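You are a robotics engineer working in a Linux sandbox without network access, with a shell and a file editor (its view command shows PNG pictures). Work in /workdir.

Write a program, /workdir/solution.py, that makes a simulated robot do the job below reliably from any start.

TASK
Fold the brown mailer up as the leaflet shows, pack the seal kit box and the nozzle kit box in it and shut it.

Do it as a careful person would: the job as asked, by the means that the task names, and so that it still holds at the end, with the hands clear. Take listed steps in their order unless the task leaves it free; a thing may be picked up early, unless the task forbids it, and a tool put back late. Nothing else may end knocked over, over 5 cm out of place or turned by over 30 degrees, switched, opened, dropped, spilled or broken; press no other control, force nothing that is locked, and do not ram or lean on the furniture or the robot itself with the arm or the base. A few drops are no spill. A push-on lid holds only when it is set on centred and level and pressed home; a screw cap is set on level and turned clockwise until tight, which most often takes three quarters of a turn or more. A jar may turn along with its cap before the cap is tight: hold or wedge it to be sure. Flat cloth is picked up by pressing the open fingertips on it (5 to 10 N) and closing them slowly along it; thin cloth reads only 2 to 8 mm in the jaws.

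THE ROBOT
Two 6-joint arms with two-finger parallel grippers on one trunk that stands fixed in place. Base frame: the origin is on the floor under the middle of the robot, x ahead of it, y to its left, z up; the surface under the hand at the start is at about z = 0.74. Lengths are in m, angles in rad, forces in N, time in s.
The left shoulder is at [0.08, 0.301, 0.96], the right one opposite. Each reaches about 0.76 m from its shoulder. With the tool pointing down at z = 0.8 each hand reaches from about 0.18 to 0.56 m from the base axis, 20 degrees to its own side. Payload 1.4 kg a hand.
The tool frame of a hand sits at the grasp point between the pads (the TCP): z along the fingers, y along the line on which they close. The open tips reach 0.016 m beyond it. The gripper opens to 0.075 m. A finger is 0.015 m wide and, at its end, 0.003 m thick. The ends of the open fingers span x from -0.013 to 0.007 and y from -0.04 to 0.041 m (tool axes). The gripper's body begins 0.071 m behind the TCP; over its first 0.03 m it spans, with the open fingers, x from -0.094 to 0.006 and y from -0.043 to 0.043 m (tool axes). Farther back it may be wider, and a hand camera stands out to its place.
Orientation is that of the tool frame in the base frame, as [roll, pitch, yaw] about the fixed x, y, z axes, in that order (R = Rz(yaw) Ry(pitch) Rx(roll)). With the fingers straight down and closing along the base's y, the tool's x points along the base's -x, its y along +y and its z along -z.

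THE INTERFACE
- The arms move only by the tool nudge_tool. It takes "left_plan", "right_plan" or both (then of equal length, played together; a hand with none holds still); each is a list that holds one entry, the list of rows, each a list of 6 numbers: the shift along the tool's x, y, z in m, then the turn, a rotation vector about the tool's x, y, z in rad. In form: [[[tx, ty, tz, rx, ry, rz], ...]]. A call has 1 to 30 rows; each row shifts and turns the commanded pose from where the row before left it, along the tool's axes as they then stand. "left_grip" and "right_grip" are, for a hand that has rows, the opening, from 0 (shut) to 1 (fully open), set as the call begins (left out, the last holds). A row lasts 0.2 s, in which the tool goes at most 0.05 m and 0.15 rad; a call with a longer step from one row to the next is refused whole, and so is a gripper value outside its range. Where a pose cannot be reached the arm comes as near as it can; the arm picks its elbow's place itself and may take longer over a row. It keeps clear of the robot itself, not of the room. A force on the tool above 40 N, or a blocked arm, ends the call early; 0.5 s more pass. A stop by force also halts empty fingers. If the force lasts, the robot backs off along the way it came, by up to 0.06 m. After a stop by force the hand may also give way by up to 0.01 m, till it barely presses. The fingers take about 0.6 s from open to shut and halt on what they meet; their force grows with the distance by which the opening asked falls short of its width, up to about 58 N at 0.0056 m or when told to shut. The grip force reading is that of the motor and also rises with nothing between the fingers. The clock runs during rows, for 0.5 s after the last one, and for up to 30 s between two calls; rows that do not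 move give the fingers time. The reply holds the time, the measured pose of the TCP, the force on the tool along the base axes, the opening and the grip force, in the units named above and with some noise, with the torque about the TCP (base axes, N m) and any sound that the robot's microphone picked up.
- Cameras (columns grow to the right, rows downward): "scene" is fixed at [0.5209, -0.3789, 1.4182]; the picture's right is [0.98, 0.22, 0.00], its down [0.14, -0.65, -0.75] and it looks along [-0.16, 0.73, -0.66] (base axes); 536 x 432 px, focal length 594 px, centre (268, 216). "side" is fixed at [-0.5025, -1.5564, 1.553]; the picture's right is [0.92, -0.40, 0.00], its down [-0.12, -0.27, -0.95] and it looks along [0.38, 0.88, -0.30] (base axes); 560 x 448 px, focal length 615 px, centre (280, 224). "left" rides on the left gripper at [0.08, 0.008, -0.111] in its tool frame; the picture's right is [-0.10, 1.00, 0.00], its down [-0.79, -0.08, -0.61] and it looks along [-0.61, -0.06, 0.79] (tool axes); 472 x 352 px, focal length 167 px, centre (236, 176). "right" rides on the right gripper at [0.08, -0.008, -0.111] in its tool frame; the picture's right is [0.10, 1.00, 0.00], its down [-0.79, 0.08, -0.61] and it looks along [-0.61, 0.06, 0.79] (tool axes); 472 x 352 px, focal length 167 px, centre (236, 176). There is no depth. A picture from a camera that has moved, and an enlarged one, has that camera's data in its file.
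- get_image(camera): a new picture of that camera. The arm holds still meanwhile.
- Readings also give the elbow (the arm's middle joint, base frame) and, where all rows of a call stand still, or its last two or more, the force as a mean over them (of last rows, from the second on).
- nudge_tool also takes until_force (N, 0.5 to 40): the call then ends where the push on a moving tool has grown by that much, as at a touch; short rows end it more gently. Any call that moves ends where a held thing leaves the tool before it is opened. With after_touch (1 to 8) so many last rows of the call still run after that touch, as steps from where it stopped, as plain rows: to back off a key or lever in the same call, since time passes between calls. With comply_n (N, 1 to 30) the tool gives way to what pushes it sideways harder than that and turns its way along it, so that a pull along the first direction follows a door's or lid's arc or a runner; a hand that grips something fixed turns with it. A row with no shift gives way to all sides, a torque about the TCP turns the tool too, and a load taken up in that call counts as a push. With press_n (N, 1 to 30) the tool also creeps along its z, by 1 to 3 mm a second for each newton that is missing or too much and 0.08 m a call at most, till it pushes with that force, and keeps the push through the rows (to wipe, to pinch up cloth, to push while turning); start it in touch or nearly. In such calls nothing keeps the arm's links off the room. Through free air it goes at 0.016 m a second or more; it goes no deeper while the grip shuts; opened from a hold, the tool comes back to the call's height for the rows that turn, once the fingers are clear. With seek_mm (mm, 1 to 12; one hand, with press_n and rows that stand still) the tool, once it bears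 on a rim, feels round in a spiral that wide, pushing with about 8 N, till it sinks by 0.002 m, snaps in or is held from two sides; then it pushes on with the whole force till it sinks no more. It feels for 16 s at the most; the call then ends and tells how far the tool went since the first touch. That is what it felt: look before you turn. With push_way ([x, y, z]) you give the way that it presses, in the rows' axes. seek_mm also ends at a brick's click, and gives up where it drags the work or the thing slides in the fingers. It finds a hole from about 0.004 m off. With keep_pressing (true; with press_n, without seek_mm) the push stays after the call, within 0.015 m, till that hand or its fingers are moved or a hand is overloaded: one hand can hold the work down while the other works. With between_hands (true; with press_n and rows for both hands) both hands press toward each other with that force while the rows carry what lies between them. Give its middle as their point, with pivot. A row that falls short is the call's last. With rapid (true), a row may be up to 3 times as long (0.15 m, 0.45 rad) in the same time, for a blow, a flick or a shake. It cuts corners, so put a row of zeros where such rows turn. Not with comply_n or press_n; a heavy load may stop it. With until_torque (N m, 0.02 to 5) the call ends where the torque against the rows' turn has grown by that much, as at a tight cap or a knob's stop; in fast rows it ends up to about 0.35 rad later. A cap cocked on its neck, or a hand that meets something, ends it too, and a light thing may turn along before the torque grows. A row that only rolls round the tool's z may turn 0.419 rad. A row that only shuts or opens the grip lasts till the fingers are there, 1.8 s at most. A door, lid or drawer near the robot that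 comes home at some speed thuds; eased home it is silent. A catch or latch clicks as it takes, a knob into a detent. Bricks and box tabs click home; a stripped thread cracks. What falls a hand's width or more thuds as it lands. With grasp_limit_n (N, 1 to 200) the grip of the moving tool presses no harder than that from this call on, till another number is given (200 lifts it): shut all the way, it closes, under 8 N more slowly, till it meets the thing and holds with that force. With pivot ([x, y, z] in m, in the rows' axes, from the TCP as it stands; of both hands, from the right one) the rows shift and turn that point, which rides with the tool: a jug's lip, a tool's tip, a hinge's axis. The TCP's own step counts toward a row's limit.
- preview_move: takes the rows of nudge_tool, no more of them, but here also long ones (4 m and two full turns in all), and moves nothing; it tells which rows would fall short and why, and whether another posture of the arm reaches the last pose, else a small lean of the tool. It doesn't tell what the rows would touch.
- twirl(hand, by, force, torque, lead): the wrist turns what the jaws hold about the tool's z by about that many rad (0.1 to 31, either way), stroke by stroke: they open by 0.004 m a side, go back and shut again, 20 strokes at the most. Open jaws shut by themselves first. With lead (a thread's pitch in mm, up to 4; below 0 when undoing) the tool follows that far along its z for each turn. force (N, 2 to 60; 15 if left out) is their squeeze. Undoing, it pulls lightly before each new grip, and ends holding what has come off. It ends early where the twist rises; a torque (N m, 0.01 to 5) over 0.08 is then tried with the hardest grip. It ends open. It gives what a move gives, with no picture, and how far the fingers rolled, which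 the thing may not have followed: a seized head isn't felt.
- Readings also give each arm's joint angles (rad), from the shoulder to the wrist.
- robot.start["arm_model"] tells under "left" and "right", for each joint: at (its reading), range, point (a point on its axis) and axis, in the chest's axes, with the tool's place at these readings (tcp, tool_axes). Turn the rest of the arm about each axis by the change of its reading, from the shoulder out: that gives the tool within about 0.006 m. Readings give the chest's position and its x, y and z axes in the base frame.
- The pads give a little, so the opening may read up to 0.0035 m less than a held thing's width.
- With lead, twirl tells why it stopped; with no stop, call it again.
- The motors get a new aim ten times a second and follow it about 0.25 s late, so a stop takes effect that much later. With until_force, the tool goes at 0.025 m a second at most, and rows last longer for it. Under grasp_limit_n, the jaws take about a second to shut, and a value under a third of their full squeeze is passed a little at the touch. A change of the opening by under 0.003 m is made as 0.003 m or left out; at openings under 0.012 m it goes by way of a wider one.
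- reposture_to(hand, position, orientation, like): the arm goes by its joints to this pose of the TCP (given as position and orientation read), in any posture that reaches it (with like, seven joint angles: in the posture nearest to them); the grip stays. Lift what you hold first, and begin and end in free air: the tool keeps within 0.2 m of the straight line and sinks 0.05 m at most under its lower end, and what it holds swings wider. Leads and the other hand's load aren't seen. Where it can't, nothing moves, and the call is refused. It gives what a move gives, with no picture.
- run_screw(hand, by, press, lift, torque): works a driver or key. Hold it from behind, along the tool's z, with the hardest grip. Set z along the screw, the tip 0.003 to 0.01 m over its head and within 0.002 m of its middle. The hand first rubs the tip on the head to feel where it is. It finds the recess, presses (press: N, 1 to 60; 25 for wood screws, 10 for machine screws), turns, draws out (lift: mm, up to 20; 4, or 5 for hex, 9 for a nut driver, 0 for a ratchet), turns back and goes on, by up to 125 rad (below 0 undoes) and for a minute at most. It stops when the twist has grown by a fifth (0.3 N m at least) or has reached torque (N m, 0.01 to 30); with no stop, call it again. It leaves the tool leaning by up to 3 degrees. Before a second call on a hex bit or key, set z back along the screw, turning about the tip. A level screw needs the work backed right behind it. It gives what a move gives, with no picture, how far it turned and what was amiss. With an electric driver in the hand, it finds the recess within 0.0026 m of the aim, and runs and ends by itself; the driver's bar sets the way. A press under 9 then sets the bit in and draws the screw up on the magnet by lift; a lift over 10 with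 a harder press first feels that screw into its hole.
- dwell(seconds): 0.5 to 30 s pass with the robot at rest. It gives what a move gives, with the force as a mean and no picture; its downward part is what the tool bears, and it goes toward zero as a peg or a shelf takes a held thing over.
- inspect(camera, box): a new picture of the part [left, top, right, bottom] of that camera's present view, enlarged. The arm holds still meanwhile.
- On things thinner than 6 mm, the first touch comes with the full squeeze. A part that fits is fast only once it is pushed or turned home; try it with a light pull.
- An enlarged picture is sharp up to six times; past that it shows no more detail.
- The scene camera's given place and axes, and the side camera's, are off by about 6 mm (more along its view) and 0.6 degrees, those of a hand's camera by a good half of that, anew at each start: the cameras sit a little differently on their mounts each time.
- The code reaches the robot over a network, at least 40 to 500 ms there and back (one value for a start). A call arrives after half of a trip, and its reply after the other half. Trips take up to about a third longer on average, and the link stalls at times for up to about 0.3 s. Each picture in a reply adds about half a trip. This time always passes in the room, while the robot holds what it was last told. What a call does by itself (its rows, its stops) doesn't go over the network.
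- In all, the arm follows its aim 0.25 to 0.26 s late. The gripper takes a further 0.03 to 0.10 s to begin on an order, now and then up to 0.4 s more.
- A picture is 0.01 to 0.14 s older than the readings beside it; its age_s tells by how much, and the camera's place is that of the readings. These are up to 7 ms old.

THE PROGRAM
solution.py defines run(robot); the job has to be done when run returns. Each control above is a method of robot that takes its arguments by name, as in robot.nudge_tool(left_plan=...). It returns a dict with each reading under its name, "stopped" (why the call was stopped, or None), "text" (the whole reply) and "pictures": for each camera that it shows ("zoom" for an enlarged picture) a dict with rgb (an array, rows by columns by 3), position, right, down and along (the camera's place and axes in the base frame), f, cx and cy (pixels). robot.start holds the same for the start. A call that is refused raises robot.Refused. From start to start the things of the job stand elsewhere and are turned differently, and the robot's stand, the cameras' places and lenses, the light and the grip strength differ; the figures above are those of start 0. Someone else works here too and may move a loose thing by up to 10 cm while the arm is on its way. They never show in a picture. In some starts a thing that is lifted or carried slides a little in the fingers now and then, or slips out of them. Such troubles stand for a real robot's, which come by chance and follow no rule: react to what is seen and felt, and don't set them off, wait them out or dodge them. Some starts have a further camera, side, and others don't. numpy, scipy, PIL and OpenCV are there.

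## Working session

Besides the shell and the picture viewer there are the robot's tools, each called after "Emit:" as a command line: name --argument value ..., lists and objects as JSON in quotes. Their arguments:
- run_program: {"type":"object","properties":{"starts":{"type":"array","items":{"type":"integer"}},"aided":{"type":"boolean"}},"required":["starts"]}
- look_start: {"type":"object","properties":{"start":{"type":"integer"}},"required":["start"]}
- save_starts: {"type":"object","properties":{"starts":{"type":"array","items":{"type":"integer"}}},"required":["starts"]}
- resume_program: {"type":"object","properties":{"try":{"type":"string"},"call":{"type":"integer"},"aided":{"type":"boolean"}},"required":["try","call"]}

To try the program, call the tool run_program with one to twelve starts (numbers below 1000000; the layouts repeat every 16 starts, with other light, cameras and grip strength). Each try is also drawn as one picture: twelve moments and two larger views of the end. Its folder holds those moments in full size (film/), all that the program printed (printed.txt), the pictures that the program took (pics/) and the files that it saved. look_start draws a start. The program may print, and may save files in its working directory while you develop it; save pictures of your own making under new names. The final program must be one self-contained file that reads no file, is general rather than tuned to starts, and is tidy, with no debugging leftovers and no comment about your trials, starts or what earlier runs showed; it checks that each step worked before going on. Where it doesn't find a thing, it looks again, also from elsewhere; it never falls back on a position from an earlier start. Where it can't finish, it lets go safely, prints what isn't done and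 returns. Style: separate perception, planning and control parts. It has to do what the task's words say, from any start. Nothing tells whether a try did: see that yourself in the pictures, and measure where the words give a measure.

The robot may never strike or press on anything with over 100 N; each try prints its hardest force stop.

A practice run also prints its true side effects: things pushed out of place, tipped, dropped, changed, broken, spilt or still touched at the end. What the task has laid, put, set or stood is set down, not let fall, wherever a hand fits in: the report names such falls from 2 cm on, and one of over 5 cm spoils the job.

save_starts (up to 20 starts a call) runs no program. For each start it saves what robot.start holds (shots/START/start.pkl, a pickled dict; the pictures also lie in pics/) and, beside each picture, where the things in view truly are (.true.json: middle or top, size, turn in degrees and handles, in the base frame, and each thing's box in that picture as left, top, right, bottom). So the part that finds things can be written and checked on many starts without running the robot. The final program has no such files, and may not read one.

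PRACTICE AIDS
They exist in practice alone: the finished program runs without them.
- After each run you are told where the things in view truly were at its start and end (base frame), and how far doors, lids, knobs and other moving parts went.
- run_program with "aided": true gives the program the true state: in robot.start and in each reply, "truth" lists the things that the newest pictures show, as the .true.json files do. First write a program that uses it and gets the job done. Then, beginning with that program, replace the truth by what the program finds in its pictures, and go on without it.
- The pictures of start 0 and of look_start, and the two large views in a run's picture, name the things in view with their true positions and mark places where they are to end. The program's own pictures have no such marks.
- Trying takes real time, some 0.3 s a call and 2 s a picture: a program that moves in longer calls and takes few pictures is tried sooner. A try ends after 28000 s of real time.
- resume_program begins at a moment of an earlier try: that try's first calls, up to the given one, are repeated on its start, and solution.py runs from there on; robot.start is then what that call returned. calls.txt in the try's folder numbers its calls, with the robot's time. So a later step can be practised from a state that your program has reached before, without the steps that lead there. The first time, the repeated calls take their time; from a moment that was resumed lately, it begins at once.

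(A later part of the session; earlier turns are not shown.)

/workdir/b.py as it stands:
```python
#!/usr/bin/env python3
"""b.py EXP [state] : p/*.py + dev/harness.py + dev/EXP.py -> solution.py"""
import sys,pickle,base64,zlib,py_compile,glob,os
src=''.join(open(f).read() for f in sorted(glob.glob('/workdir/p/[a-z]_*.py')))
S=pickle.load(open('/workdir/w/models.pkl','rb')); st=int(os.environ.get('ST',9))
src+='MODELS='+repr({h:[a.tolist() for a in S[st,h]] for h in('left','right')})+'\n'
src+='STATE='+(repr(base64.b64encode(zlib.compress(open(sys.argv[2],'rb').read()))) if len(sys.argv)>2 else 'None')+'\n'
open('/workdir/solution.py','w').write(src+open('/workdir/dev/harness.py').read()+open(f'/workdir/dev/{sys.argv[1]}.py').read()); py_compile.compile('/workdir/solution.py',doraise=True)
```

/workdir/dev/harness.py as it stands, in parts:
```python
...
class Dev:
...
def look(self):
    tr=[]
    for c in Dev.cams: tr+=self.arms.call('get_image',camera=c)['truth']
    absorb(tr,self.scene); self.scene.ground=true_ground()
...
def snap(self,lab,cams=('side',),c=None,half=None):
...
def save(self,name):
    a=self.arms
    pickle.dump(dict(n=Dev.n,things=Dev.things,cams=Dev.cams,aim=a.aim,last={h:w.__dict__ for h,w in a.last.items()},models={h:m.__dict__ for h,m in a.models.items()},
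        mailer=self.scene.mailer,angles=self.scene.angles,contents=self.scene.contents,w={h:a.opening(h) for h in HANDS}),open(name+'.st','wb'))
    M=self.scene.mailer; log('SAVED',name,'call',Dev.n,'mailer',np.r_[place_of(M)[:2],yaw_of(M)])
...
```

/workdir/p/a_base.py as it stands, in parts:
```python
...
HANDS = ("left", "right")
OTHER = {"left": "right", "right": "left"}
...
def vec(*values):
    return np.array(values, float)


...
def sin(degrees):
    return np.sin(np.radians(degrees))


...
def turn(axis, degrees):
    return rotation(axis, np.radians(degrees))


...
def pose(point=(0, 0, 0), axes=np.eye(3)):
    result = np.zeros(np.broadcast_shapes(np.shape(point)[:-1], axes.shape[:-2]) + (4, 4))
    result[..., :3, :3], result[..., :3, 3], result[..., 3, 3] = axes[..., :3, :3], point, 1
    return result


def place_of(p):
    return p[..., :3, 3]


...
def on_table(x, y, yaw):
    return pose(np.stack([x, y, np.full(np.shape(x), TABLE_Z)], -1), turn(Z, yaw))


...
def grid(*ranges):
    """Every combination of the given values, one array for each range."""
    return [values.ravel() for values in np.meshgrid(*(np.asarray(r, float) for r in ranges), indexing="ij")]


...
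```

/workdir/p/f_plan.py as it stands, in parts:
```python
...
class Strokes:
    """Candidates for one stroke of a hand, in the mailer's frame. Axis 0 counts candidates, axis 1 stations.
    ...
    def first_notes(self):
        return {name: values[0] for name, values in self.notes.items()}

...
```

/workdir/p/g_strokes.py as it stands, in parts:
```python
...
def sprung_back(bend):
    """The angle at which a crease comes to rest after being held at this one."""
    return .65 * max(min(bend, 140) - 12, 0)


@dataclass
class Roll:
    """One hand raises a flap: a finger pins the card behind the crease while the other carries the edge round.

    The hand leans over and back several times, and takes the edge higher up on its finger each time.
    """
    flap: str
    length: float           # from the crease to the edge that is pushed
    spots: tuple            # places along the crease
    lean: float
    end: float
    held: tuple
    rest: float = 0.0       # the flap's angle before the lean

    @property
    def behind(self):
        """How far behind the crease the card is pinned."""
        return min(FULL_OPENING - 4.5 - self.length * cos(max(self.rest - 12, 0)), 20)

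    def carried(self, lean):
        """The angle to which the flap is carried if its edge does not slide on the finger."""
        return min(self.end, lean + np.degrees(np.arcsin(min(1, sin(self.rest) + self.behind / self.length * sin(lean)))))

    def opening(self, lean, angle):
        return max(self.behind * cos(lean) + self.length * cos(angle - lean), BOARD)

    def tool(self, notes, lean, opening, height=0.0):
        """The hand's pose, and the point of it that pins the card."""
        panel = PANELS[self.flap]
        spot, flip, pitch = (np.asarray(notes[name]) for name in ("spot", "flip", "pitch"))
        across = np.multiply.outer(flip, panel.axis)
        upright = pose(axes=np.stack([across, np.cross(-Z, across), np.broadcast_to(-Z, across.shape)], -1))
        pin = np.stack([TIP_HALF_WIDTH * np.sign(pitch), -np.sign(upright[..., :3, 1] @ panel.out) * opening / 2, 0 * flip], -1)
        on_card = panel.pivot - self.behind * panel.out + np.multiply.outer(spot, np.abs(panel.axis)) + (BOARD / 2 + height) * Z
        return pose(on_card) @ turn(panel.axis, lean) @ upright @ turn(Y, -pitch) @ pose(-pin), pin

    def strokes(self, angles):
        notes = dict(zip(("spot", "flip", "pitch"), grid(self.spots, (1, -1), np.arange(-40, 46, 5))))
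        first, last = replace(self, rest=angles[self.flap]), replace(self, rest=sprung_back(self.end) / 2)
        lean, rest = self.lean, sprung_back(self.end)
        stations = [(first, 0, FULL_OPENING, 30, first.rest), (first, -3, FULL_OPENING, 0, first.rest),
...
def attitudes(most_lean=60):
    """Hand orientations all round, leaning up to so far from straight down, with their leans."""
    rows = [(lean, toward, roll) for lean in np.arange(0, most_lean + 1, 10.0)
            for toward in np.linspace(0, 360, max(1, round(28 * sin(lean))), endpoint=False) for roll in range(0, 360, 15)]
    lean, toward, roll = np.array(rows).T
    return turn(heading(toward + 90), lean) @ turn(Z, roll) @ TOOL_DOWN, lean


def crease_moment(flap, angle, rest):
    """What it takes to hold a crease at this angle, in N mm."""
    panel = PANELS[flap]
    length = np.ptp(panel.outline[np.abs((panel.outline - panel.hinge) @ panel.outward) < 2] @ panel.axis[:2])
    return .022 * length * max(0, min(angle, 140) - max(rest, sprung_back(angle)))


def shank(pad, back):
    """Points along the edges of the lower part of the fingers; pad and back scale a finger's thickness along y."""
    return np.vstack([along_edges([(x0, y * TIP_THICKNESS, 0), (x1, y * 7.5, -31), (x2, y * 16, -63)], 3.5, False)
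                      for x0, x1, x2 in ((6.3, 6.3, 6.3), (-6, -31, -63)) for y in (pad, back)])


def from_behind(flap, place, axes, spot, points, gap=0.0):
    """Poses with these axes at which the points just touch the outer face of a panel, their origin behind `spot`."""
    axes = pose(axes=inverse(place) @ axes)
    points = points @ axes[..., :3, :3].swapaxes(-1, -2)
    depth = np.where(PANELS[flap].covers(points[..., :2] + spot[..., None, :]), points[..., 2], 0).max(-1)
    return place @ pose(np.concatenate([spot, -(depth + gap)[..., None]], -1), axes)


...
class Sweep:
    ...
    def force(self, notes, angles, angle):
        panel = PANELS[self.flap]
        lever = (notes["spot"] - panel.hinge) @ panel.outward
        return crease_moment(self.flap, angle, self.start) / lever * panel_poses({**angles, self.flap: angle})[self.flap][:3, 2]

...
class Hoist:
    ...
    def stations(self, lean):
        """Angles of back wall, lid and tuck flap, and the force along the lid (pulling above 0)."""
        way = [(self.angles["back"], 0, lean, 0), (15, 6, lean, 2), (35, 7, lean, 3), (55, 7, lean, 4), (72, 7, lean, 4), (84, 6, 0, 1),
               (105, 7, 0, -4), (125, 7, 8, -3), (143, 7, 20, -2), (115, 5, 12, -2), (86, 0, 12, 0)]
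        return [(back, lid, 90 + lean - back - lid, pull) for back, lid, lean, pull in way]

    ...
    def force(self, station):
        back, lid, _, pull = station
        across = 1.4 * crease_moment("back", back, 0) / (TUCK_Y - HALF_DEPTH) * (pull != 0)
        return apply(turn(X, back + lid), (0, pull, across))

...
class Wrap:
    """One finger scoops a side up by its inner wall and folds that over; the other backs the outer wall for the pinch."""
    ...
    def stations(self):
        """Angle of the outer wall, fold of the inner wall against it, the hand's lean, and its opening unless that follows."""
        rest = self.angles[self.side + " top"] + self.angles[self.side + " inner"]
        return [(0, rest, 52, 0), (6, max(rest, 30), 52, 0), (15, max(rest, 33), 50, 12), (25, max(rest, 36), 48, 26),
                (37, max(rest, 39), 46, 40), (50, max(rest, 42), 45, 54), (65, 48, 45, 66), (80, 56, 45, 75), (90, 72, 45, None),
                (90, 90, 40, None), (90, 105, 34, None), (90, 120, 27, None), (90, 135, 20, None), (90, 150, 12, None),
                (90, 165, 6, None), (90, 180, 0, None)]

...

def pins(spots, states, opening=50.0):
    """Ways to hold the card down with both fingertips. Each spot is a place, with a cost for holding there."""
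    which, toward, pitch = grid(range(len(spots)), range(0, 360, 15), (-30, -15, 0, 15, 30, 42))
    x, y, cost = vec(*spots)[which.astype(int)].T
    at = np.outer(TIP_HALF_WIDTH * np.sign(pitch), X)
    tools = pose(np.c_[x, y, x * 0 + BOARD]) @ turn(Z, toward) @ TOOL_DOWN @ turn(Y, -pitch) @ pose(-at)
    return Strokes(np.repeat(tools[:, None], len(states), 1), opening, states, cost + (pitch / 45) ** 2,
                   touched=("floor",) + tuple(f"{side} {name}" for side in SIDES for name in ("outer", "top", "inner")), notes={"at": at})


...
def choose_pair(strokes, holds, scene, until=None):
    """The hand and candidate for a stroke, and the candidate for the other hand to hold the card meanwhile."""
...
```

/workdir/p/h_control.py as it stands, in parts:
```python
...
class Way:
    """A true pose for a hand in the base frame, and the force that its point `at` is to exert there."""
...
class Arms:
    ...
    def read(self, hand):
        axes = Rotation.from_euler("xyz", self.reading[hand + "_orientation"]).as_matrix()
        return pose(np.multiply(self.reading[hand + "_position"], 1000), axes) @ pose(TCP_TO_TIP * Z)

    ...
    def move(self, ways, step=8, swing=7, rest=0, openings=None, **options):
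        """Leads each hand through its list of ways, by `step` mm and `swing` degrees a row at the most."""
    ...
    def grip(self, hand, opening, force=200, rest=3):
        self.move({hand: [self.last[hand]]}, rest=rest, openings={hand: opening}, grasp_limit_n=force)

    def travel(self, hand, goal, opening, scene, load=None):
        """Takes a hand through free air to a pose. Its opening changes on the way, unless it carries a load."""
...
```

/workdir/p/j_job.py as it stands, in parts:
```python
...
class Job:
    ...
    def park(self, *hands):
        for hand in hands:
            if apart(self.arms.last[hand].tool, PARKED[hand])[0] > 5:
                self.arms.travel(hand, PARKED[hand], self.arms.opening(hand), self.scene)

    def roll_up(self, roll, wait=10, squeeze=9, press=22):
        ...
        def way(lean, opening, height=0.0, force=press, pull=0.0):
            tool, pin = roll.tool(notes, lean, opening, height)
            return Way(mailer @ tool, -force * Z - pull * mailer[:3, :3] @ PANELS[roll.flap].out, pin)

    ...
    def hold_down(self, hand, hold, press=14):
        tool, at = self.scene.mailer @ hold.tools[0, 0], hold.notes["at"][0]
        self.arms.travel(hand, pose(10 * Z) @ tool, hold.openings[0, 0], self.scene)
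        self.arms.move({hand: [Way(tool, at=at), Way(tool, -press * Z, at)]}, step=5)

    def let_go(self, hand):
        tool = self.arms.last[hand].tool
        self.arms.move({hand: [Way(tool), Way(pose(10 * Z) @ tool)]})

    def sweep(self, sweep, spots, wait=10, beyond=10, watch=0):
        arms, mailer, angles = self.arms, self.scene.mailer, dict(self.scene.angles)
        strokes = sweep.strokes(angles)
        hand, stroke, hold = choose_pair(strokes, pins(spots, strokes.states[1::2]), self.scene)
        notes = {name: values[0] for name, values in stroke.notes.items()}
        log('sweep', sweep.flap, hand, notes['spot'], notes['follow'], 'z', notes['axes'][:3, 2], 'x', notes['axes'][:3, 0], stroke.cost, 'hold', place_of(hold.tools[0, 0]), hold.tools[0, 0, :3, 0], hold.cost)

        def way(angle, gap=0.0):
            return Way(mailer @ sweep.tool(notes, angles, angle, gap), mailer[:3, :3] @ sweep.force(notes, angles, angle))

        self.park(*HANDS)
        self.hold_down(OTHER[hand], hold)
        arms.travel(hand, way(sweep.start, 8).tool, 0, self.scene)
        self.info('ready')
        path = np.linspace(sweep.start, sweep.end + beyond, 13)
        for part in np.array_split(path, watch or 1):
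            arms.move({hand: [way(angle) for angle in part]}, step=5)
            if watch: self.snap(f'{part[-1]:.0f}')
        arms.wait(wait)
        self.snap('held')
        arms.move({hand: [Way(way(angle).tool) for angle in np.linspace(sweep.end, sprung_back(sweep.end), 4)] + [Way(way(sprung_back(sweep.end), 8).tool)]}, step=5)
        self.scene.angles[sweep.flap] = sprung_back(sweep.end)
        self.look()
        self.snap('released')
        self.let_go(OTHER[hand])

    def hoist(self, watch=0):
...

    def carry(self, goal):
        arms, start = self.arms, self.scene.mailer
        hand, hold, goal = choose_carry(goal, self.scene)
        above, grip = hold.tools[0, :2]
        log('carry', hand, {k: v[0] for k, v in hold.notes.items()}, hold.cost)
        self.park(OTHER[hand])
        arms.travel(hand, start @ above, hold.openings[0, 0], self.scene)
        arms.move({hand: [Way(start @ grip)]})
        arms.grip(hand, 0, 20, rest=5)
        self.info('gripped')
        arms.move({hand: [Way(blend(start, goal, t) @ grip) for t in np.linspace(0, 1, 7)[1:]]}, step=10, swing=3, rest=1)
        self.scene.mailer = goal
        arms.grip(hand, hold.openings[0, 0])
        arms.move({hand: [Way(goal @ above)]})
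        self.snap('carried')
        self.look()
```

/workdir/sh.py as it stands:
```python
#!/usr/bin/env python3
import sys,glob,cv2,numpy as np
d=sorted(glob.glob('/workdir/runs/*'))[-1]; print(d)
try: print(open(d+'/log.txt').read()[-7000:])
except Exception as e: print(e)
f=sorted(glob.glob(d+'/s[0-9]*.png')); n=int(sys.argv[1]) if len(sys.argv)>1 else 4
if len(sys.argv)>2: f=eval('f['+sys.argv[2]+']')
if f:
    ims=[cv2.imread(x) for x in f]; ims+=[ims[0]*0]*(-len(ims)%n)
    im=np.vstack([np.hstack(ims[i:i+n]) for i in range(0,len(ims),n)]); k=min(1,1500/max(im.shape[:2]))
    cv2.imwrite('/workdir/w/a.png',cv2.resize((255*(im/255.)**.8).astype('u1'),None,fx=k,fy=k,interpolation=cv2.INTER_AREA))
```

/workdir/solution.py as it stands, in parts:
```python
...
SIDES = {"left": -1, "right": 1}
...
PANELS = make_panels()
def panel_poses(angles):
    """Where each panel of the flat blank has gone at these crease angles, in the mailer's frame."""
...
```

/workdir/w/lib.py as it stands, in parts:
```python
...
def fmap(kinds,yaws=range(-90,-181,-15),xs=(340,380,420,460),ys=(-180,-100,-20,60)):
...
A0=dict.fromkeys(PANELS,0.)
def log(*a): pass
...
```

```bash
cd /workdir; cat > w/u4.py <<'E'
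exec(open('/workdir/w/lib.py').read())
for A in (A0,{**A0,'front':80}):
  for sd in SIDES:
    R=Roll(sd+' inner',60.4,(-30,-20,20,30),45,70,tuple(f'{sd} {n}' for n in('outer','top','inner')))
    print(sd,A['front']); fmap([R.strokes(A)],yaws=range(-90,-181,-15),ys=(-180,-100,-20,60))
E
time python3 w/u4.py 2>&1 | sed 's/np.float64//g'
python3 - <<'E'
s=open('/workdir/p/j_job.py').read()
a=s.index('    def carry(self, goal)')
s=s[:a]+'''    def wrap_side(self, side, spots, watch=0):
        arms, mailer, wrap = self.arms, self.scene.mailer, Wrap(side, dict(self.scene.angles))
        strokes = wrap.strokes()
        hand, stroke, hold = choose_pair(strokes, pins(spots, strokes.states[1::3]), self.scene)
        notes = stroke.first_notes()
        log('wrap', side, hand, notes, stroke.cost, 'hold', place_of(hold.tools[0, 0]), hold.tools[0, 0, :3, 0], hold.tools[0, 0, :3, 2], hold.cost)
        self.park(*HANDS)
        self.hold_down(OTHER[hand], hold)
        arms.travel(hand, mailer @ stroke.tools[0, 0], 0, self.scene)
        for k, station in enumerate(wrap.stations()):
            tool, opening = wrap.tool(notes, station)
            arms.move({hand: [Way(mailer @ tool, mailer[:3, :3] @ wrap.force(station))]}, step=9, openings={hand: opening}, grasp_limit_n=200)
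            if watch and (k % 2 == 0 or k > 12): self.snap(str(station[:2]))
        arms.grip(hand, 0, 40, rest=5)
        self.snap('pinched')
        arms.grip(hand, 30)
        arms.move({hand: [Way(arms.last[hand].tool @ pose(-55 * Z))]})
        self.look()
        self.snap('released')
        self.let_go(OTHER[hand])

'''+s[a:]
open('/workdir/p/j_job.py','w').write(s)
E
```

```text
left 0.0
yaw   y=-180              | y=-100              | y=-20               | y=60                (340, 380, 420, 460)
  -90 r0.0 r0.0 r0.0 r0.1 | r0.0 r0.1 r0.3 r0.5 | l0.0 l0.1 l0.1 l0.2 | l0.0 l0.0 l0.0 l0.0
 -105 r0.0 r0.0 r0.1 r0.4 | l0.1 l0.2 l0.3 l0.5 | l0.0 l0.0 l0.0 l0.1 | l0.0 l0.0 l0.0 l0.0
 -120 r0.0 r0.1 r0.5 l0.8 | l0.0 l0.1 l0.2 l0.3 | l0.0 l0.0 l0.0 l0.1 | l0.0 l0.0 l0.0 l0.1
 -135 r0.0 r0.2 l0.7 l1.1 | l0.0 l0.1 l0.3 l0.7 | l0.0 l0.0 l0.2 l0.4 | l0.0 l0.0 l0.1 l0.3
 -150 r0.0 l1.0 l1.5  .   | l0.2 l0.5 l0.9 l1.5 | l0.1 l0.2 l0.6 l1.1 | l0.0 l0.1 l0.4 l0.9
 -165 r0.0 l2.4  .    .   | r0.5 l1.3 l2.6  .   | l0.3 l0.8 l1.6  .   | l0.1 l0.4 l1.2  .  
 -180 r0.0 r0.4  .    .   | r0.1 r0.7  .    .   | r0.7 r1.9  .    .   | l0.4 l1.0  .    .  
right 0.0
yaw   y=-180              | y=-100              | y=-20               | y=60                (340, 380, 420, 460)
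  -90 r0.0 r0.0 r0.0 r0.0 | r0.0 r0.0 r0.0 r0.0 | r0.0 r0.0 r0.0 r0.1 | r0.2 r0.2 r0.3 r0.3
 -105 r0.0 r0.0 r0.0 r0.0 | r0.0 r0.0 r0.0 r0.0 | r0.1 r0.1 r0.2 r0.3 | l0.2 l0.1 l0.2 l0.3
 -120 r0.1 r0.0 r0.0 r0.0 | r0.2 r0.0 r0.1 r0.2 | r0.8 r0.5 r0.4 l0.5 | l0.7 l0.1 l0.0 l0.1
 -135 r0.7 r0.1 r0.0 r0.1 | r0.8 r0.4 r0.3 r0.4 | r1.0 r1.0 l0.3 l0.1 | l1.1 l0.0 l0.0 l0.0
 -150  .   r0.5 r0.1 r0.2 |  .   r0.5 r0.5 l0.3 |  .   r0.7 l0.1 l0.1 |  .   l1.0 l0.0 l0.0
 -165  .    .   r0.1 r0.4 |  .    .   r0.2 l0.5 |  .    .   l0.4 l0.2 |  .    .   l0.2 l0.1
 -180  .    .    .   r0.2 |  .    .    .   r0.4 |  .    .    .   r0.4 |  .    .    .   l0.4
left 80
yaw   y=-180              | y=-100              | y=-20               | y=60                (340, 380, 420, 460)
  -90 r0.0 r0.0 r0.0 r0.1 | r0.0 r0.1 r0.6 r1.1 | l0.0 l0.1 l0.1 l0.4 | l0.0 l0.0 l0.0 l0.0
 -105 r0.0 r0.0 r0.2 r0.8 | l0.1 l0.4 l0.5 l0.8 | l0.0 l0.0 l0.0 l0.1 | l0.0 l0.0 l0.0 l0.0
 -120 r0.0 r0.2 r1.0 l2.0 | l0.0 l0.1 l0.5 l0.7 | l0.0 l0.0 l0.0 l0.2 | l0.0 l0.0 l0.0 l0.1
 -135 r0.0 l0.8 l1.8 l4.0 | l0.0 l0.3 l0.8 l1.7 | l0.0 l0.0 l0.5 l0.9 | l0.0 l0.0 l0.1 l0.7
 -150 r0.1 l3.5  .    .   | l0.6 l1.1 l2.4  .   | l0.1 l0.6 l1.2 l3.7 | l0.0 l0.1 l0.8 l2.1
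 -165 r0.0  .    .    .   | r0.5  .    .    .   | l0.7 l1.7  .    .   | l0.1 l0.8 l3.7  .  
 -180 r0.0 r0.4  .    .   | r0.1 r0.7  .    .   | r0.7 r1.9  .    .   | l0.8 l4.0  .    .  
right 80
yaw   y=-180              | y=-100              | y=-20               | y=60                (340, 380, 420, 460)
  -90 r0.0 r0.0 r0.0 r0.0 | r0.0 r0.0 r0.0 r0.0 | r0.0 r0.0 r0.0 r0.1 | r0.2 r0.3 r0.4 r0.7
 -105 r0.0 r0.0 r0.0 r0.0 | r0.0 r0.0 r0.0 r0.0 | r0.1 r0.1 r0.2 r0.3 | l0.2 l0.1 l0.5 l0.8
 -120 r0.1 r0.0 r0.0 r0.0 | r0.2 r0.0 r0.1 r0.3 | r0.8 r0.5 r0.7 r1.0 | l0.7 l0.1 l0.0 l0.1
 -135 r0.7 r0.1 r0.0 r0.1 | r0.8 r0.4 r0.3 r0.8 | r1.0 r1.0 l0.3 l0.3 | l1.1 l0.0 l0.0 l0.0
 -150  .   r0.5 r0.1 r0.4 |  .   r0.5 r0.5 l0.7 |  .   r0.7 l0.1 l0.1 |  .   l1.0 l0.0 l0.0
 -165  .    .   r0.1 r0.4 |  .    .   r0.2 r0.6 |  .    .   r0.5 l0.4 |  .    .   l0.2 l0.1
 -180  .    .    .   r0.2 |  .    .    .   r0.4 |  .    .    .   r0.4 |  .    .    .   l0.5
real	0m6.537s
user	0m6.571s
sys	0m0.096s
```

```bash
cd /workdir; python3 - <<'E'
s=open('/workdir/p/g_strokes.py').read()
a=s.index('@dataclass\nclass Sweep'); b=s.index('@dataclass\nclass Hoist')
s=s[:a]+'''@dataclass
class Sweep:
    """The shut fingers push a flap round its crease from behind while the other hand holds the card down."""
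    flap: str
    spots: tuple            # where the fingertips push, as points of the flat blank
    end: float
    angles: dict
    upright: float = None   # the angle to which the flap's parent is dragged along
    drag: float = 0.0       # friction used for that, toward the table

    def state(self, angle):
        parent = PANELS[self.flap].parent
        raised = {} if self.upright is None else {parent: np.interp(angle, (0, 100), (self.angles[parent], self.upright))}
        return {**self.angles, **raised, self.flap: angle}

    def axes(self, notes, angle):
        crease = panel_poses(self.angles)[self.flap][:3, :3] @ PANELS[self.flap].axis
        return turn(crease, notes["follow"] * (angle - self.angles[self.flap])) @ notes["axes"]

    def tool(self, notes, angle, gap=0.0):
        return from_behind(self.flap, panel_poses(self.state(angle))[self.flap], self.axes(notes, angle), notes["spot"], shank(1, -1), gap)

    def normal(self, angle):
        return panel_poses(self.state(angle))[self.flap][:3, 2]

    def force(self, notes, angle):
        panel = PANELS[self.flap]
        lever = (notes["spot"] - panel.hinge) @ panel.outward
        return crease_moment(self.flap, angle, self.angles[self.flap]) / lever * (self.normal(angle) - self.drag * Z)

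    def strokes(self):
        axes, _ = attitudes()
        which, spot, follow = grid(range(len(axes)), range(len(self.spots)), (0, .2, .4, .6))
        notes = {"axes": axes[which.astype(int)], "spot": vec(*self.spots)[spot.astype(int)], "follow": follow}
        stations = [(self.angles[self.flap], 8)] + [(angle, 0) for angle in np.linspace(self.angles[self.flap], self.end, 5)]
        tips_lead = np.all([self.axes(notes, angle)[:, :3, 2] @ self.normal(angle) > sin(np.interp(angle, (0, 110), (-25, 12)))
                            for angle, _ in stations], 0)
        notes = {name: values[tips_lead] for name, values in notes.items()}
        tools = np.stack([self.tool(notes, *station) for station in stations], 1)
        return Strokes(tools, 0, [self.state(angle) for angle, _ in stations],
                       (1 + tools[:, :, 2, 2]).mean(1) + .2 * spot[tips_lead] + .5 * notes["follow"], held=(self.flap,), notes=notes)


'''+s[b:]
open('/workdir/p/g_strokes.py','w').write(s)
s=open('/workdir/p/j_job.py').read()
s=s.replace('''        arms, mailer, angles = self.arms, self.scene.mailer, dict(self.scene.angles)
        strokes = sweep.strokes(angles)''','''        arms, mailer, start = self.arms, self.scene.mailer, sweep.angles[sweep.flap]
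        strokes = sweep.strokes()''').replace("sweep.tool(notes, angles, angle, gap)","sweep.tool(notes, angle, gap)").replace("sweep.force(notes, angles, angle)","sweep.force(notes, angle)").replace('sweep.start','start')
s=s.replace('''        arms.move({hand: [Way(way(angle).tool) for angle in np.linspace(sweep.end, sprung_back(sweep.end), 4)] + [Way(way(sprung_back(sweep.end), 8).tool)]}, step=5)
''','''        back = [replace(way(angle), force=way(angle).force * part) for angle, part in zip(np.linspace(sweep.end, sprung_back(sweep.end), 4), (.8, .5, .2, 0))]
        arms.move({hand: back + [Way(way(sprung_back(sweep.end), 8).tool)]}, step=5)
''')
open('/workdir/p/j_job.py','w').write(s)
E
cat > dev/e4.py <<'E'
def main(j):
    if 'DRY' not in globals(): j.look()
    for sd in SIDES: j.roll_up(Roll(sd+' inner',60.4,(-30,-20,20,30),45,65,tuple(f'{sd} {n}' for n in('outer','top','inner'))),wait=4)
    j.roll_up(Roll('tuck',57,(-35,0,35),50,140,('lid','tuck')),wait=6); j.save('tuck')
    if j.scene.angles['tuck']<50: return
    j.hoist(); j.save('back')
    Dev.c,Dev.half=(0,0,60),150
    j.carry(on_table(400,-20,-92)); j.save('carried')
    for name in ('left back ear','right back ear','left front ear','right front ear'):
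        s=SIDES[name.split()[0]]; y=-1 if 'front' in name else 1
        spots=[(-s*x,yy,x/200) for x in(0,40,70) for yy in(-15,0)]+[(-s*120,-10,.8)]
        j.sweep(Sweep(name,((s*120,68*y),(s*120,78*y)),140,dict(j.scene.angles),88,.6),spots)
    j.park(*HANDS); j.snap('ears',('side','scene')); j.save('ears')
E
./b.py e4 runs/029_start9/carried.st && time ./dry.py
```

```text
roll left inner left {'spot': 20.0, 'flip': -1.0, 'pitch': 20.0} [0.3]
roll right inner right {'spot': 30.0, 'flip': 1.0, 'pitch': -5.0} [0.8]
roll tuck right {'spot': 35.0, 'flip': 1.0, 'pitch': 5.0} [0.]
SAVED tuck call 165 mailer [ 387.5  -40.  -138. ]
took 4.71

real	0m5.507s
user	0m5.206s
sys	0m0.099s
```

```bash
cd /workdir; sed -i "s/    if j.scene.angles\['tuck'\]<50: return/    if 'DRY' in globals(): j.scene.angles.update({'tuck':75,**{f'{s} {n}':12 for s in SIDES for n in('top','inner')}})\n    if j.scene.angles['tuck']<50: return/" dev/e4.py; ./b.py e4 runs/029_start9/carried.st && time ./dry.py
```

```text
roll left inner left {'spot': 20.0, 'flip': -1.0, 'pitch': 20.0} [0.3]
roll right inner right {'spot': 30.0, 'flip': 1.0, 'pitch': -5.0} [0.8]
roll tuck right {'spot': 35.0, 'flip': 1.0, 'pitch': 5.0} [0.]
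SAVED tuck call 165 mailer [ 387.5  -40.  -138. ]
   options left 0 [] 0
   options right 18 [0.2] 94
hoist right {'x': 0.0, 'flip': 1.0, 'pitch': -15.0, 'lean': 0.0} [0.2] hold [-64.2  -8.    4.6] [ 1.  -0.   0.3] [ 0.3 -0.  -1. ] [0.7]
SAVED back call 198 mailer [ 387.5  -40.  -138. ]
carry left {'x': -28.0, 'flip': -1.0, 'pitch': 0.0} [0.1]
SAVED carried call 211 mailer [400. -20. -92.]
   options left 67 [0.8] 76
   options right 0 [] 0
sweep left back ear left [-120.   78.] 0.2 z [ 0.6  0.2 -0.8] x [ 0.6 -0.7  0.3] [0.8] hold [114.4 -11.5   4.6] [-0.9 -0.2  0.3] [0.9]
   options left 0 [] 0
   options right 73 [1.] 52
sweep right back ear right [120.  78.] 0.2 z [-0.6  0.2 -0.8] x [-0.6 -0.7  0.3] [1.] hold [-114.4  -11.5    4.6] [ 0.9 -0.3  0.3] [0.9]
   options left 260 [0.1] 50
   options right 0 [] 0
sweep left front ear left [-120.  -68.] 0.0 z [ 0.3 -0.  -0.9] x [ 0.9 -0.3  0.3] [0.1] hold [114.4 -11.5   4.6] [-0.9 -0.2  0.3] [1.]
   options left 0 [] 0
   options right 257 [0.1] 47
sweep right front ear right [120. -68.] 0.0 z [-0.3  0.  -0.9] x [-0.8 -0.5  0.3] [0.1] hold [-120.  -10.    3.] [ 1.  -0.3 -0. ] [0.8]
SAVED ears call 299 mailer [400. -20. -92.]
took 22.38

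real	0m23.099s
user	0m21.636s
sys	0m1.066s
```

```bash
cd /workdir; sed -i 's/def pins(spots, states, opening=50.0)/def pins(spots, states, opening=30.0)/' p/g_strokes.py; ./b.py e4 runs/029_start9/carried.st && ./dry.py | grep -v options | cut -c1-200
```

```text
roll left inner left {'spot': 20.0, 'flip': -1.0, 'pitch': 20.0} [0.3]
roll right inner right {'spot': 30.0, 'flip': 1.0, 'pitch': -5.0} [0.8]
roll tuck right {'spot': 35.0, 'flip': 1.0, 'pitch': 5.0} [0.]
SAVED tuck call 165 mailer [ 387.5  -40.  -138. ]
hoist right {'x': 0.0, 'flip': 1.0, 'pitch': -15.0, 'lean': 0.0} [0.2] hold [-64.2  -8.    4.6] [ 1.  -0.   0.3] [ 0.3 -0.  -1. ] [0.7]
SAVED back call 198 mailer [ 387.5  -40.  -138. ]
carry left {'x': -28.0, 'flip': -1.0, 'pitch': 0.0} [0.1]
SAVED carried call 211 mailer [400. -20. -92.]
sweep left back ear left [-120.   78.] 0.2 z [ 0.6  0.2 -0.8] x [ 0.6 -0.7  0.3] [0.8] hold [114.4 -11.5   4.6] [-0.9 -0.2  0.3] [0.9]
sweep right back ear right [120.  78.] 0.2 z [-0.6  0.2 -0.8] x [-0.6 -0.7  0.3] [1.] hold [-114.4  -11.5    4.6] [ 0.9 -0.3  0.3] [0.9]
sweep left front ear left [-120.  -68.] 0.0 z [ 0.3 -0.  -0.9] x [ 0.8 -0.5  0.3] [0.1] hold [64.4 -1.5  4.6] [ 0.9  0.3 -0.3] [0.7]
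sweep right front ear right [120. -68.] 0.0 z [-0.3  0.  -0.9] x [-0.8 -0.5  0.3] [0.1] hold [-120.  -10.    3.] [ 1.  -0.3 -0. ] [0.8]
SAVED ears call 297 mailer [400. -20. -92.]
took 19.19
```

Emit:
resume_program --try "runs/029_start9" --call 40 --aided true

```text
start 9: the program ran to its end; ended at 314 s after 116 calls; force stops 0; side effects: none; picture: runs/035_start9/film.png
truly, at the start (base frame, m): brown mailer middle [0.389, -0.088, 0.741], turned -99.0 degrees; seal kit box middle [0.572, 0.161, 0.75], turned -174.0 degrees; brown mailer inside top [0.393, -0.089, 0.743], turned -99.0 degrees; nozzle kit box middle [0.255, -0.316, 0.75], turned -52.0 degrees; brown mailer right wall top middle [0.365, -0.241, 0.741], turned to -0.0 degrees (shut 90.0, open 0.0); brown mailer right inner wall middle [0.36, -0.275, 0.741], turned to -0.0 degrees (shut 90.0, open 0.0); brown mailer right front ear middle [0.292, -0.182, 0.741], turned to -0.0 degrees (shut 90.0, open 0.0); brown mailer right outer wall middle [0.371, -0.207, 0.741], turned to -0.0 degrees (shut 90.0, open 0.0); brown mailer right back ear middle [0.453, -0.207, 0.741], turned to 0.0 degrees (shut 90.0, open 0.0); brown mailer front wall middle [0.308, -0.075, 0.741], turned to 0.0 degrees (shut 90.0, open 0.0); inlet valve middle [0.182, -0.37, 0.753], turned -135.0 degrees; inlet valve middle [0.224, -0.412, 0.753], turned -110.0 degrees; brown mailer back wall middle [0.471, -0.101, 0.741], turned to -0.0 degrees (shut 90.0, open 0.0); inlet valve middle [0.267, -0.455, 0.753], turned -85.0 degrees; brown mailer right lid wing middle [0.536, -0.213, 0.741], turned to 0.0 degrees (shut 90.0, open 0.0); brown mailer left front ear middle [0.325, 0.031, 0.741],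 turned to -0.0 degrees (shut 90.0, open 0.0)
truly, at the end (base frame, m): brown mailer middle [0.393, -0.057, 0.742], turned -141.0 degrees; seal kit box middle [0.572, 0.161, 0.75], turned -174.0 degrees; brown mailer inside top [0.396, -0.06, 0.743], turned -141.0 degrees; nozzle kit box middle [0.255, -0.316, 0.75], turned -52.0 degrees; brown mailer front wall middle [0.357, -0.012, 0.772], turned to 78.8 degrees (shut 90.0, open 0.0); brown mailer right front ear middle [0.274, -0.079, 0.771], turned to 0.7 degrees (shut 90.0, open 0.0); brown mailer left front ear middle [0.441, 0.055, 0.771], turned to -0.9 degrees (shut 90.0, open 0.0); brown mailer right outer wall middle [0.299, -0.132, 0.742], turned to 0.0 degrees (shut 90.0, open 0.0); brown mailer left outer wall middle [0.487, 0.018, 0.742], turned to 0.1 degrees (shut 90.0, open 0.0); brown mailer back wall middle [0.442, -0.118, 0.758], turned to 31.7 degrees (shut 90.0, open 0.0); brown mailer right wall top middle [0.272, -0.153, 0.742], turned to -0.7 degrees (shut 90.0, open 0.0); brown mailer left wall top middle [0.514, 0.039, 0.742], turned to -0.3 degrees (shut 90.0, open 0.0); brown mailer right back ear middle [0.357, -0.184, 0.757], turned to 0.3 degrees (shut 90.0, open 0.0); brown mailer left back ear middle [0.525, -0.05, 0.757], turned to 0.2 degrees (shut 90.0, open 0.0); brown mailer right inner wall middle [0.248, -0.173, 0.755], turned to 27.3 degrees (shut 90.0, open 0.0); brown mailer left inner wall middle [0.538, 0.058, 0.757], turned to 29.5 degrees (shut 90.0, open 0.0)
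truly, parts that move: brown mailer right wall top turns from 90 (shut) to 0 (open) degrees: -0 at the start, -0.7 to 11.3 on the way, -0.7 at the end; brown mailer right inner wall turns from 90 (shut) to 0 (open) degrees: -0 at the start, -0.8 to 57.7 on the way, 27.3 at the end; brown mailer right front ear turns from 90 (shut) to 0 (open) degrees: -0 at the start, -1 to 0.7 on the way, 0.7 at the end; brown mailer right outer wall turns from 90 (shut) to 0 (open) degrees: -0 at the start, -0.3 to 0.5 on the way, 0 at the end; brown mailer right back ear turns from 90 (shut) to 0 (open) degrees: 0 at the start, 0 to 0.3 on the way, 0.3 at the end; brown mailer front wall turns from 90 (shut) to 0 (open) degrees: 0 at the start, 0 to 79.6 on the way, 78.8 at the end; brown mailer back wall turns from 90 (shut) to 0 (open) degrees: -0 at the start, -0.1 to 80.4 on the way, 31.7 at the end; brown mailer right lid wing turns from 90 (shut) to 0 (open) degrees: 0 at the start, 0 to 0.8 on the way, 0.7 at the end
```

```bash
cd /workdir; sed -i 's/\[-7000:\]/[-9000:]/' sh.py; ./sh.py 5 | grep -v options | cut -c1-190
```

```text
/workdir/runs/035_start9
roll left inner left {'spot': 20.0, 'flip': -1.0, 'pitch': 20.0} [0.3]
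[49] rest -0 w0 66.6 tips [-200.2   23.1   34.4] [-153.3   23.1    3.3] z [-29.8  19.3 -44.9] w 56.3 g 10.0 F [ 5.   2.4 10.8]
[54] rest 15 w0 64.6 tips [-186.6   25.9   41.3] [-145.7   25.7    2.6] z [-36.8  20.2 -39. ] w 56.3 g 6.0 F [ 2.1  0.1 13.2]
[55] held L [-166.2   25.8   21.9] err[ 1.8  0.2 -4.1] F[-3.1  1.3 13.5] w56.3
       dM=[7.3 0.2 0.9] tilt=0 li=58 lt=2 lfe=-1 front=79
[60] released L [-190.8   28.7   19.5] err[-0.1  0.3 -0.3] F[ 2.2 -8.6  0.5] w75.0
       dM=[0. 0. 0.] tilt=0 li=30 lfe=-1 front=79
roll right inner right {'spot': 30.0, 'flip': 1.0, 'pitch': -10.0} [0.8]
[68] rest -0 w0 67.9 tips [151.7  28.3   1.6] [190.3  27.5  26.6] z [ 30.7  -9.  -47.5] w 46.0 g 0.1 F [-4.  -2.  18.3]
[73] rest -0 w0 71.1 tips [152.1  23.4   1.6] [204.6  23.   38.2] z [ 32.1 -10.4 -46.3] w 64.0 g 6.7 F [-5.9 -2.7 19.4]
[78] rest 15 w0 70.5 tips [152.4  23.1   2. ] [193.6  22.9  44.2] z [ 40.4 -10.2 -39.4] w 58.9 g 5.8 F [-5.4 -3.8 15.3]
[79] held R [173.   23.3  22.7] err[ 4.4 -0.8 -2.6] F[ 5.  -0.2 14.8] w57.8
       dM=[-0.7 -0.6  0.8] tilt=0 ri=58 rfe=-1 front=79
[84] released R [185.9  22.8  17.7] err[ 0.4  0.2 -1.1] F[-2.1  0.8 -2.5] w74.7
       dM=[-0.   0.1 -0. ] tilt=0 ri=30 rfe=-1 front=79
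roll tuck right {'spot': 35.0, 'flip': 1.0, 'pitch': 5.0} [0.]
[91] rest 0 w0 67.9 tips [ 28.2 206.6   2.5] [ 28.1 253.8  34.4] z [ -5.1  31.9 -47.3] w 57.0 g 5.8 F [ 3.8 -2.4 16.5]
[96] rest 16 w0 62.8 tips [ 25.7 206.4   3.5] [ 26.8 239.7  41.8] z [ -5.7  43.1 -37.3] w 50.8 g 9.6 F [ 2.5 -4.7 17.2]
[101] rest 36 w0 52.6 tips [ 28.8 197.3   4.4] [ 28.8 199.    6.1] z [ -5.6  41.6 -39. ] w 2.4 g 28.8 F [ 1.1  3.4 16.4]
[103] held R [ 27.9 195.7   4.2] err[-1.1 -0.3 -0.3] F[ 2.6  0.7 19.3] w2.4
       dM=[-1.4 -7.9 -0.5] tilt=0 tuck=140 ri=30
[108] released R [ 26.1 240.1  21.5] err[-2.2  0.2  2.3] F[ 2.6 -1.6  0.1] w75.0
       dM=[0. 0. 0.] tilt=0 tuck=83 ri=30
SAVED tuck call 109 mailer [ 377.9  -36.8 -137. ]
hoist right {'x': 0.0, 'flip': 1.0, 'pitch': -15.0, 'lean': 0.0} [0.2] hold [-64.2  -8.    4.6] [ 1.  -0.   0.3] [ 0.3 -0.  -1. ] [0.6]
[121] gripped L [-68.  -11.2   0.5] err[-3.8 -3.2 -4. ] F[ 0.5 -1.5 16.6] w30.1 R [  0.3 213.3  30.8] err[ 0.3 -0.7  2.3] F[0.1 0.2 0.2] w1.9
       dM=[-0.2  0.6  0.2] tilt=0 tuck=89 front=79 li=30
[140] released R [  7.8 129.6 223.9] err[-0.3  2.5 -3.9] F[-1.   0.6 -1.4] w30.0
       dM=[ 0.  -0.3 -0. ] tilt=16 tuck=44 back=32 front=76
SAVED back call 141 mailer [ 326.2   21.1 -138.8]
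carry left {'x': -28.0, 'flip': -1.0, 'pitch': 0.0} [0.1]
[148] gripped L [-29.4 -58.7  42.1] err[-1.4 -0.4  2.1] F[ 0.  -0.1  0.9] w0.0
[151] carried L [-30.2 -64.7  75.6] err[-2.2  0.6 -3.8] F[ 1.4  1.4 -1.2] w26.0
       dM=[ 37.2  -5.6 -49.5] tilt=0 front=79 back=32 ri=27 li=30
SAVED carried call 154 mailer [ 393.1  -57.  -141.5]
ABORT the arms cannot make the stroke together
[154] abort L [  1.2 -89.7  75.6] err[-1.9 -1.3 -3.8] F[-0.2  2.  -1.2] w26.0
       dM=[0. 0. 0.] tilt=0 front=79 back=32 ri=27 li=30
took 186.16
```

View /workdir/w/a.png

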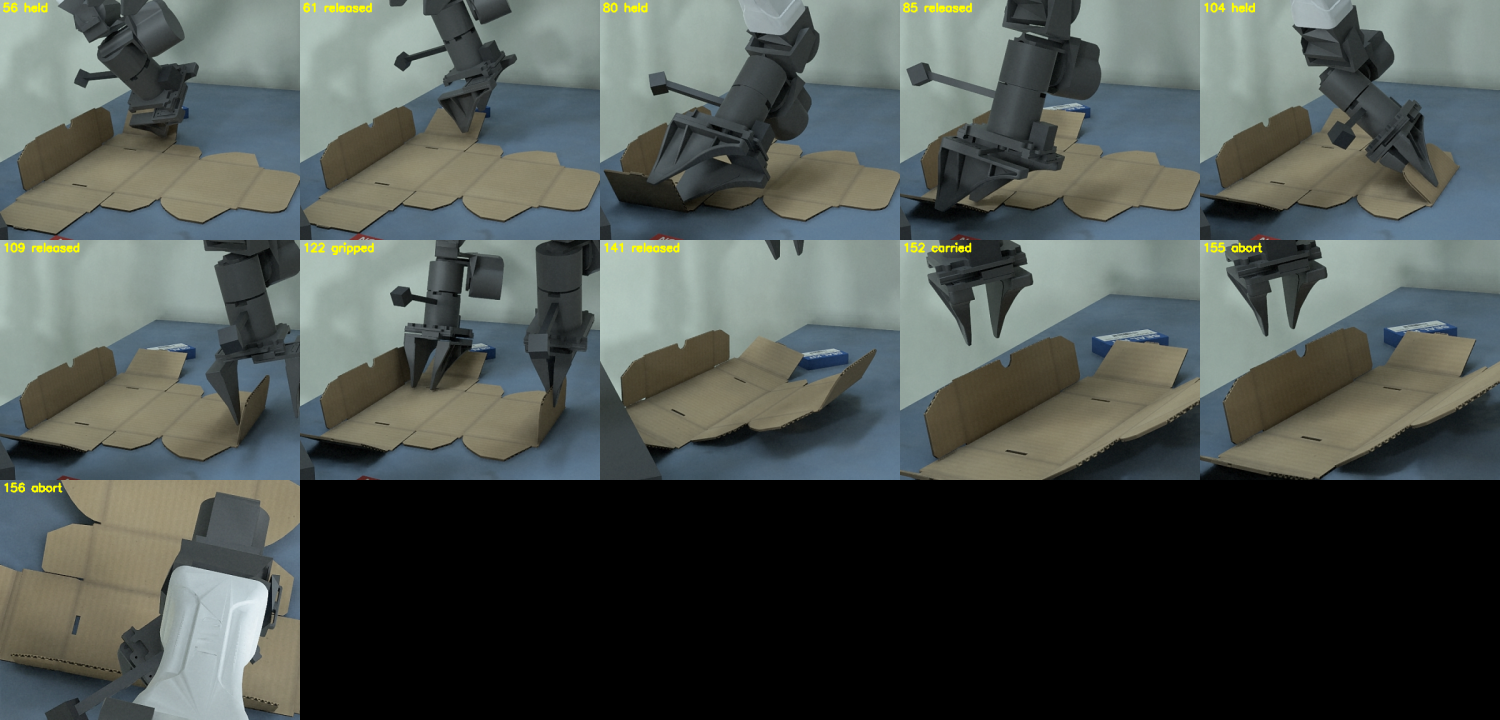

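```bash
cd /workdir; grep -n -A22 'def stations(self, lean)' runs/032_start9/solution.py | cut -c1-220 | head -30; grep -A40 '^hoist' runs/032_start9/log.txt | cut -c1-200
```

```text
816:    def stations(self, lean):
817-        """Angles of back wall, lid and tuck flap, and the force along the lid (pulling above 0)."""
818-        up = [(back, lid, max(90 + lean - back - lid, self.STOP), pull)
819-              for back, lid, pull in [(self.angles["back"], 0, 0), (15, 6, 2), (35, 8, 4), (55, 10, 5), (70, 10, 5), (85, 6, 5)]]
820-        return up + [(96, -8, self.STOP, 0), (105, self.STOP, self.STOP, -8), (125, self.STOP, self.STOP, -9),
821-                     (146, self.STOP, self.STOP, -10), (115, self.STOP, self.STOP, -5), (88, -12, -5, 0)]
822-
823-    def state(self, station):
824-        return {**self.angles, **dict(zip(("back", "lid", "tuck"), station))}
825-
826-    def tool(self, notes, station):
827-        return panel_poses(self.state(station))["tuck"] @ edge_grasps(notes, TUCK_END - self.DEPTH, 1)
828-
829-    def force(self, station):
830-        back, lid, _, pull = station
831-        across = crease_moment("back", back, 0) / (WALL_HEIGHT if lid < 0 else TUCK_Y - HALF_DEPTH)
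832-        return pull * vec(0, cos(back + lid), sin(back + lid)) + across * (pull > -6) * vec(0, -sin(back), cos(back))
833-
834-    def strokes(self, lean):
835-        notes = dict(zip(("x", "flip", "pitch"), grid((-30, 0, 30), (1, -1), (-30, -15, 0, 15, 30))))
836-        notes["lean"] = np.full(len(notes["x"]), float(lean))
837-        stations = self.stations(lean)
838-        stations = stations[:1] + stations + stations[-1:]
hoist right {'x': 0.0, 'flip': 1.0, 'pitch': -15.0, 'lean': 0.0} [0.6] hold [-64.2 -18.    4.6] [ 1.  -0.   0.3] [ 0.3 -0.  -1. ] [1.1]
[76] gripped L [-67.  -19.2   0.5] err[-2.8 -1.2 -4. ] F[-0.5  1.1 16. ] w29.7 R [  1.3 213.7  31.3] err[ 1.3 -0.3  2.8] F[ 1.5 -0.9  2. ] w2.1
       dM=[-0.1  0.3  0.2] tilt=0 tuck=89 lfe=-1 front=79
[78] (15, 6, 69.0) L [-67.1 -19.1   0.5] err[-2.9 -1.1 -4. ] F[ 0.4  1.2 16. ] w29.7 R [  1.  209.3  74.4] err[ 1.   4.1 -6. ] F[-8.2  3.7 -3.9] w1.9
       dM=[-0.2  0.3  0.3] tilt=0 tuck=72 lfe=-1 lid=6 front=79 back=11
[81] (55, 10, 25.0) L [-66.9 -19.1   0.6] err[-2.7 -1.1 -3.9] F[-0.2  0.6 18. ] w29.7 R [  0.1 137.5 167.7] err[ 0.1  7.8 -2.6] F[ 1.4  0.2 -5.2] w1.9
       dM=[-0.3  0.2  0.5] tilt=1 tuck=31 lfe=-1 front=79 lid=8 back=52 rfe=-1
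[84] (85, 6, -1.0) L [-66.9 -19.1   0.6] err[-2.7 -1.1 -3.9] F[ 0.4  1.1 17.6] w29.7 R [  0.8  58.9 193.1] err[0.8 3.6 2.3] F[-3.3  3.1 -1.3] w1.9
       dM=[-0.4  0.3  0.4] tilt=0 tuck=2 lfe=-1 front=79 lid=7 back=82 rfe=-1
[86] (96, -8, -23) L [-66.8 -19.1   0.5] err[-2.6 -1.1 -4. ] F[-0.3 -0.2 17. ] w29.7 R [  1.7  55.5 190.3] err[ 1.7 -4.3  2.3] F[ 8.5 -2.7 -3.1] w2.1
       dM=[-0.4  0.3  0.4] tilt=0 tuck=-29 lfe=-1 front=79 lid=6 back=88 rfe=-1
[88] (105, -23, -23) L [-67.  -19.1   0.4] err[-2.8 -1.1 -4.1] F[ 0.1  0.4 15.6] w29.7 R [  1.2  66.4 187.3] err[1.2 3.5 3.3] F[ 7.6 -1.7  7.9] w2.1
       dM=[-0.1  0.2  0.3] tilt=0 tuck=-32 lfe=-1 front=79 lid=7 back=85 rfe=-1
[93] (125, -23, -23) R [  2.1  -3.  176.9] err[ 2.1 -2.8 -0. ] F[ 1.9 -1.7  8.1] w2.1
       dM=[-0.4  3.8  1.5] tilt=0 tuck=-40 lid=8 back=109 front=79 rfe=-1 lfe=-1
[95] (146, -23, -23) R [ -0.  -34.6 137. ] err[-0.  25.  -9.7] F[5.8 0.4 1.4] w1.9
       dM=[-1.9 42.2 -1. ] tilt=1 tuck=-37 lid=7 front=79 rfe=-1 lfe=-1 back=135 lbe=-1 lo=1
[98] (115, -23, -23) R [  0.8  28.8 169.9] err[  0.8  -2.3 -13.3] F[ 3.  -1.2  0.9] w1.9
       dM=[-1.1 51.6  0.4] tilt=1 tuck=-51 lid=2 front=79 back=119 lbe=-1 lo=1
[100] (88, -12, -5) R [ -0.6  74.  190. ] err[ -0.6 -12.5   3.5] F[ 4.2 -1.5 -0.3] w1.9
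       dM=[-3.9 30.8  0.2] tilt=0 tuck=-28 lid=2 back=95 front=79 lbe=-1
[105] released R [ 12.5  66.9 222.5] err[-2.1 -1.3 -0.6] F[ 4.1 -1.8 -2.6] w30.0
       dM=[-0.  0. -0.] tilt=0 tuck=-5 lid=2 back=83 lbe=-1 front=79
SAVED back call 106 mailer [ 403.6  -51.2 -137.8]
took 117.71
```

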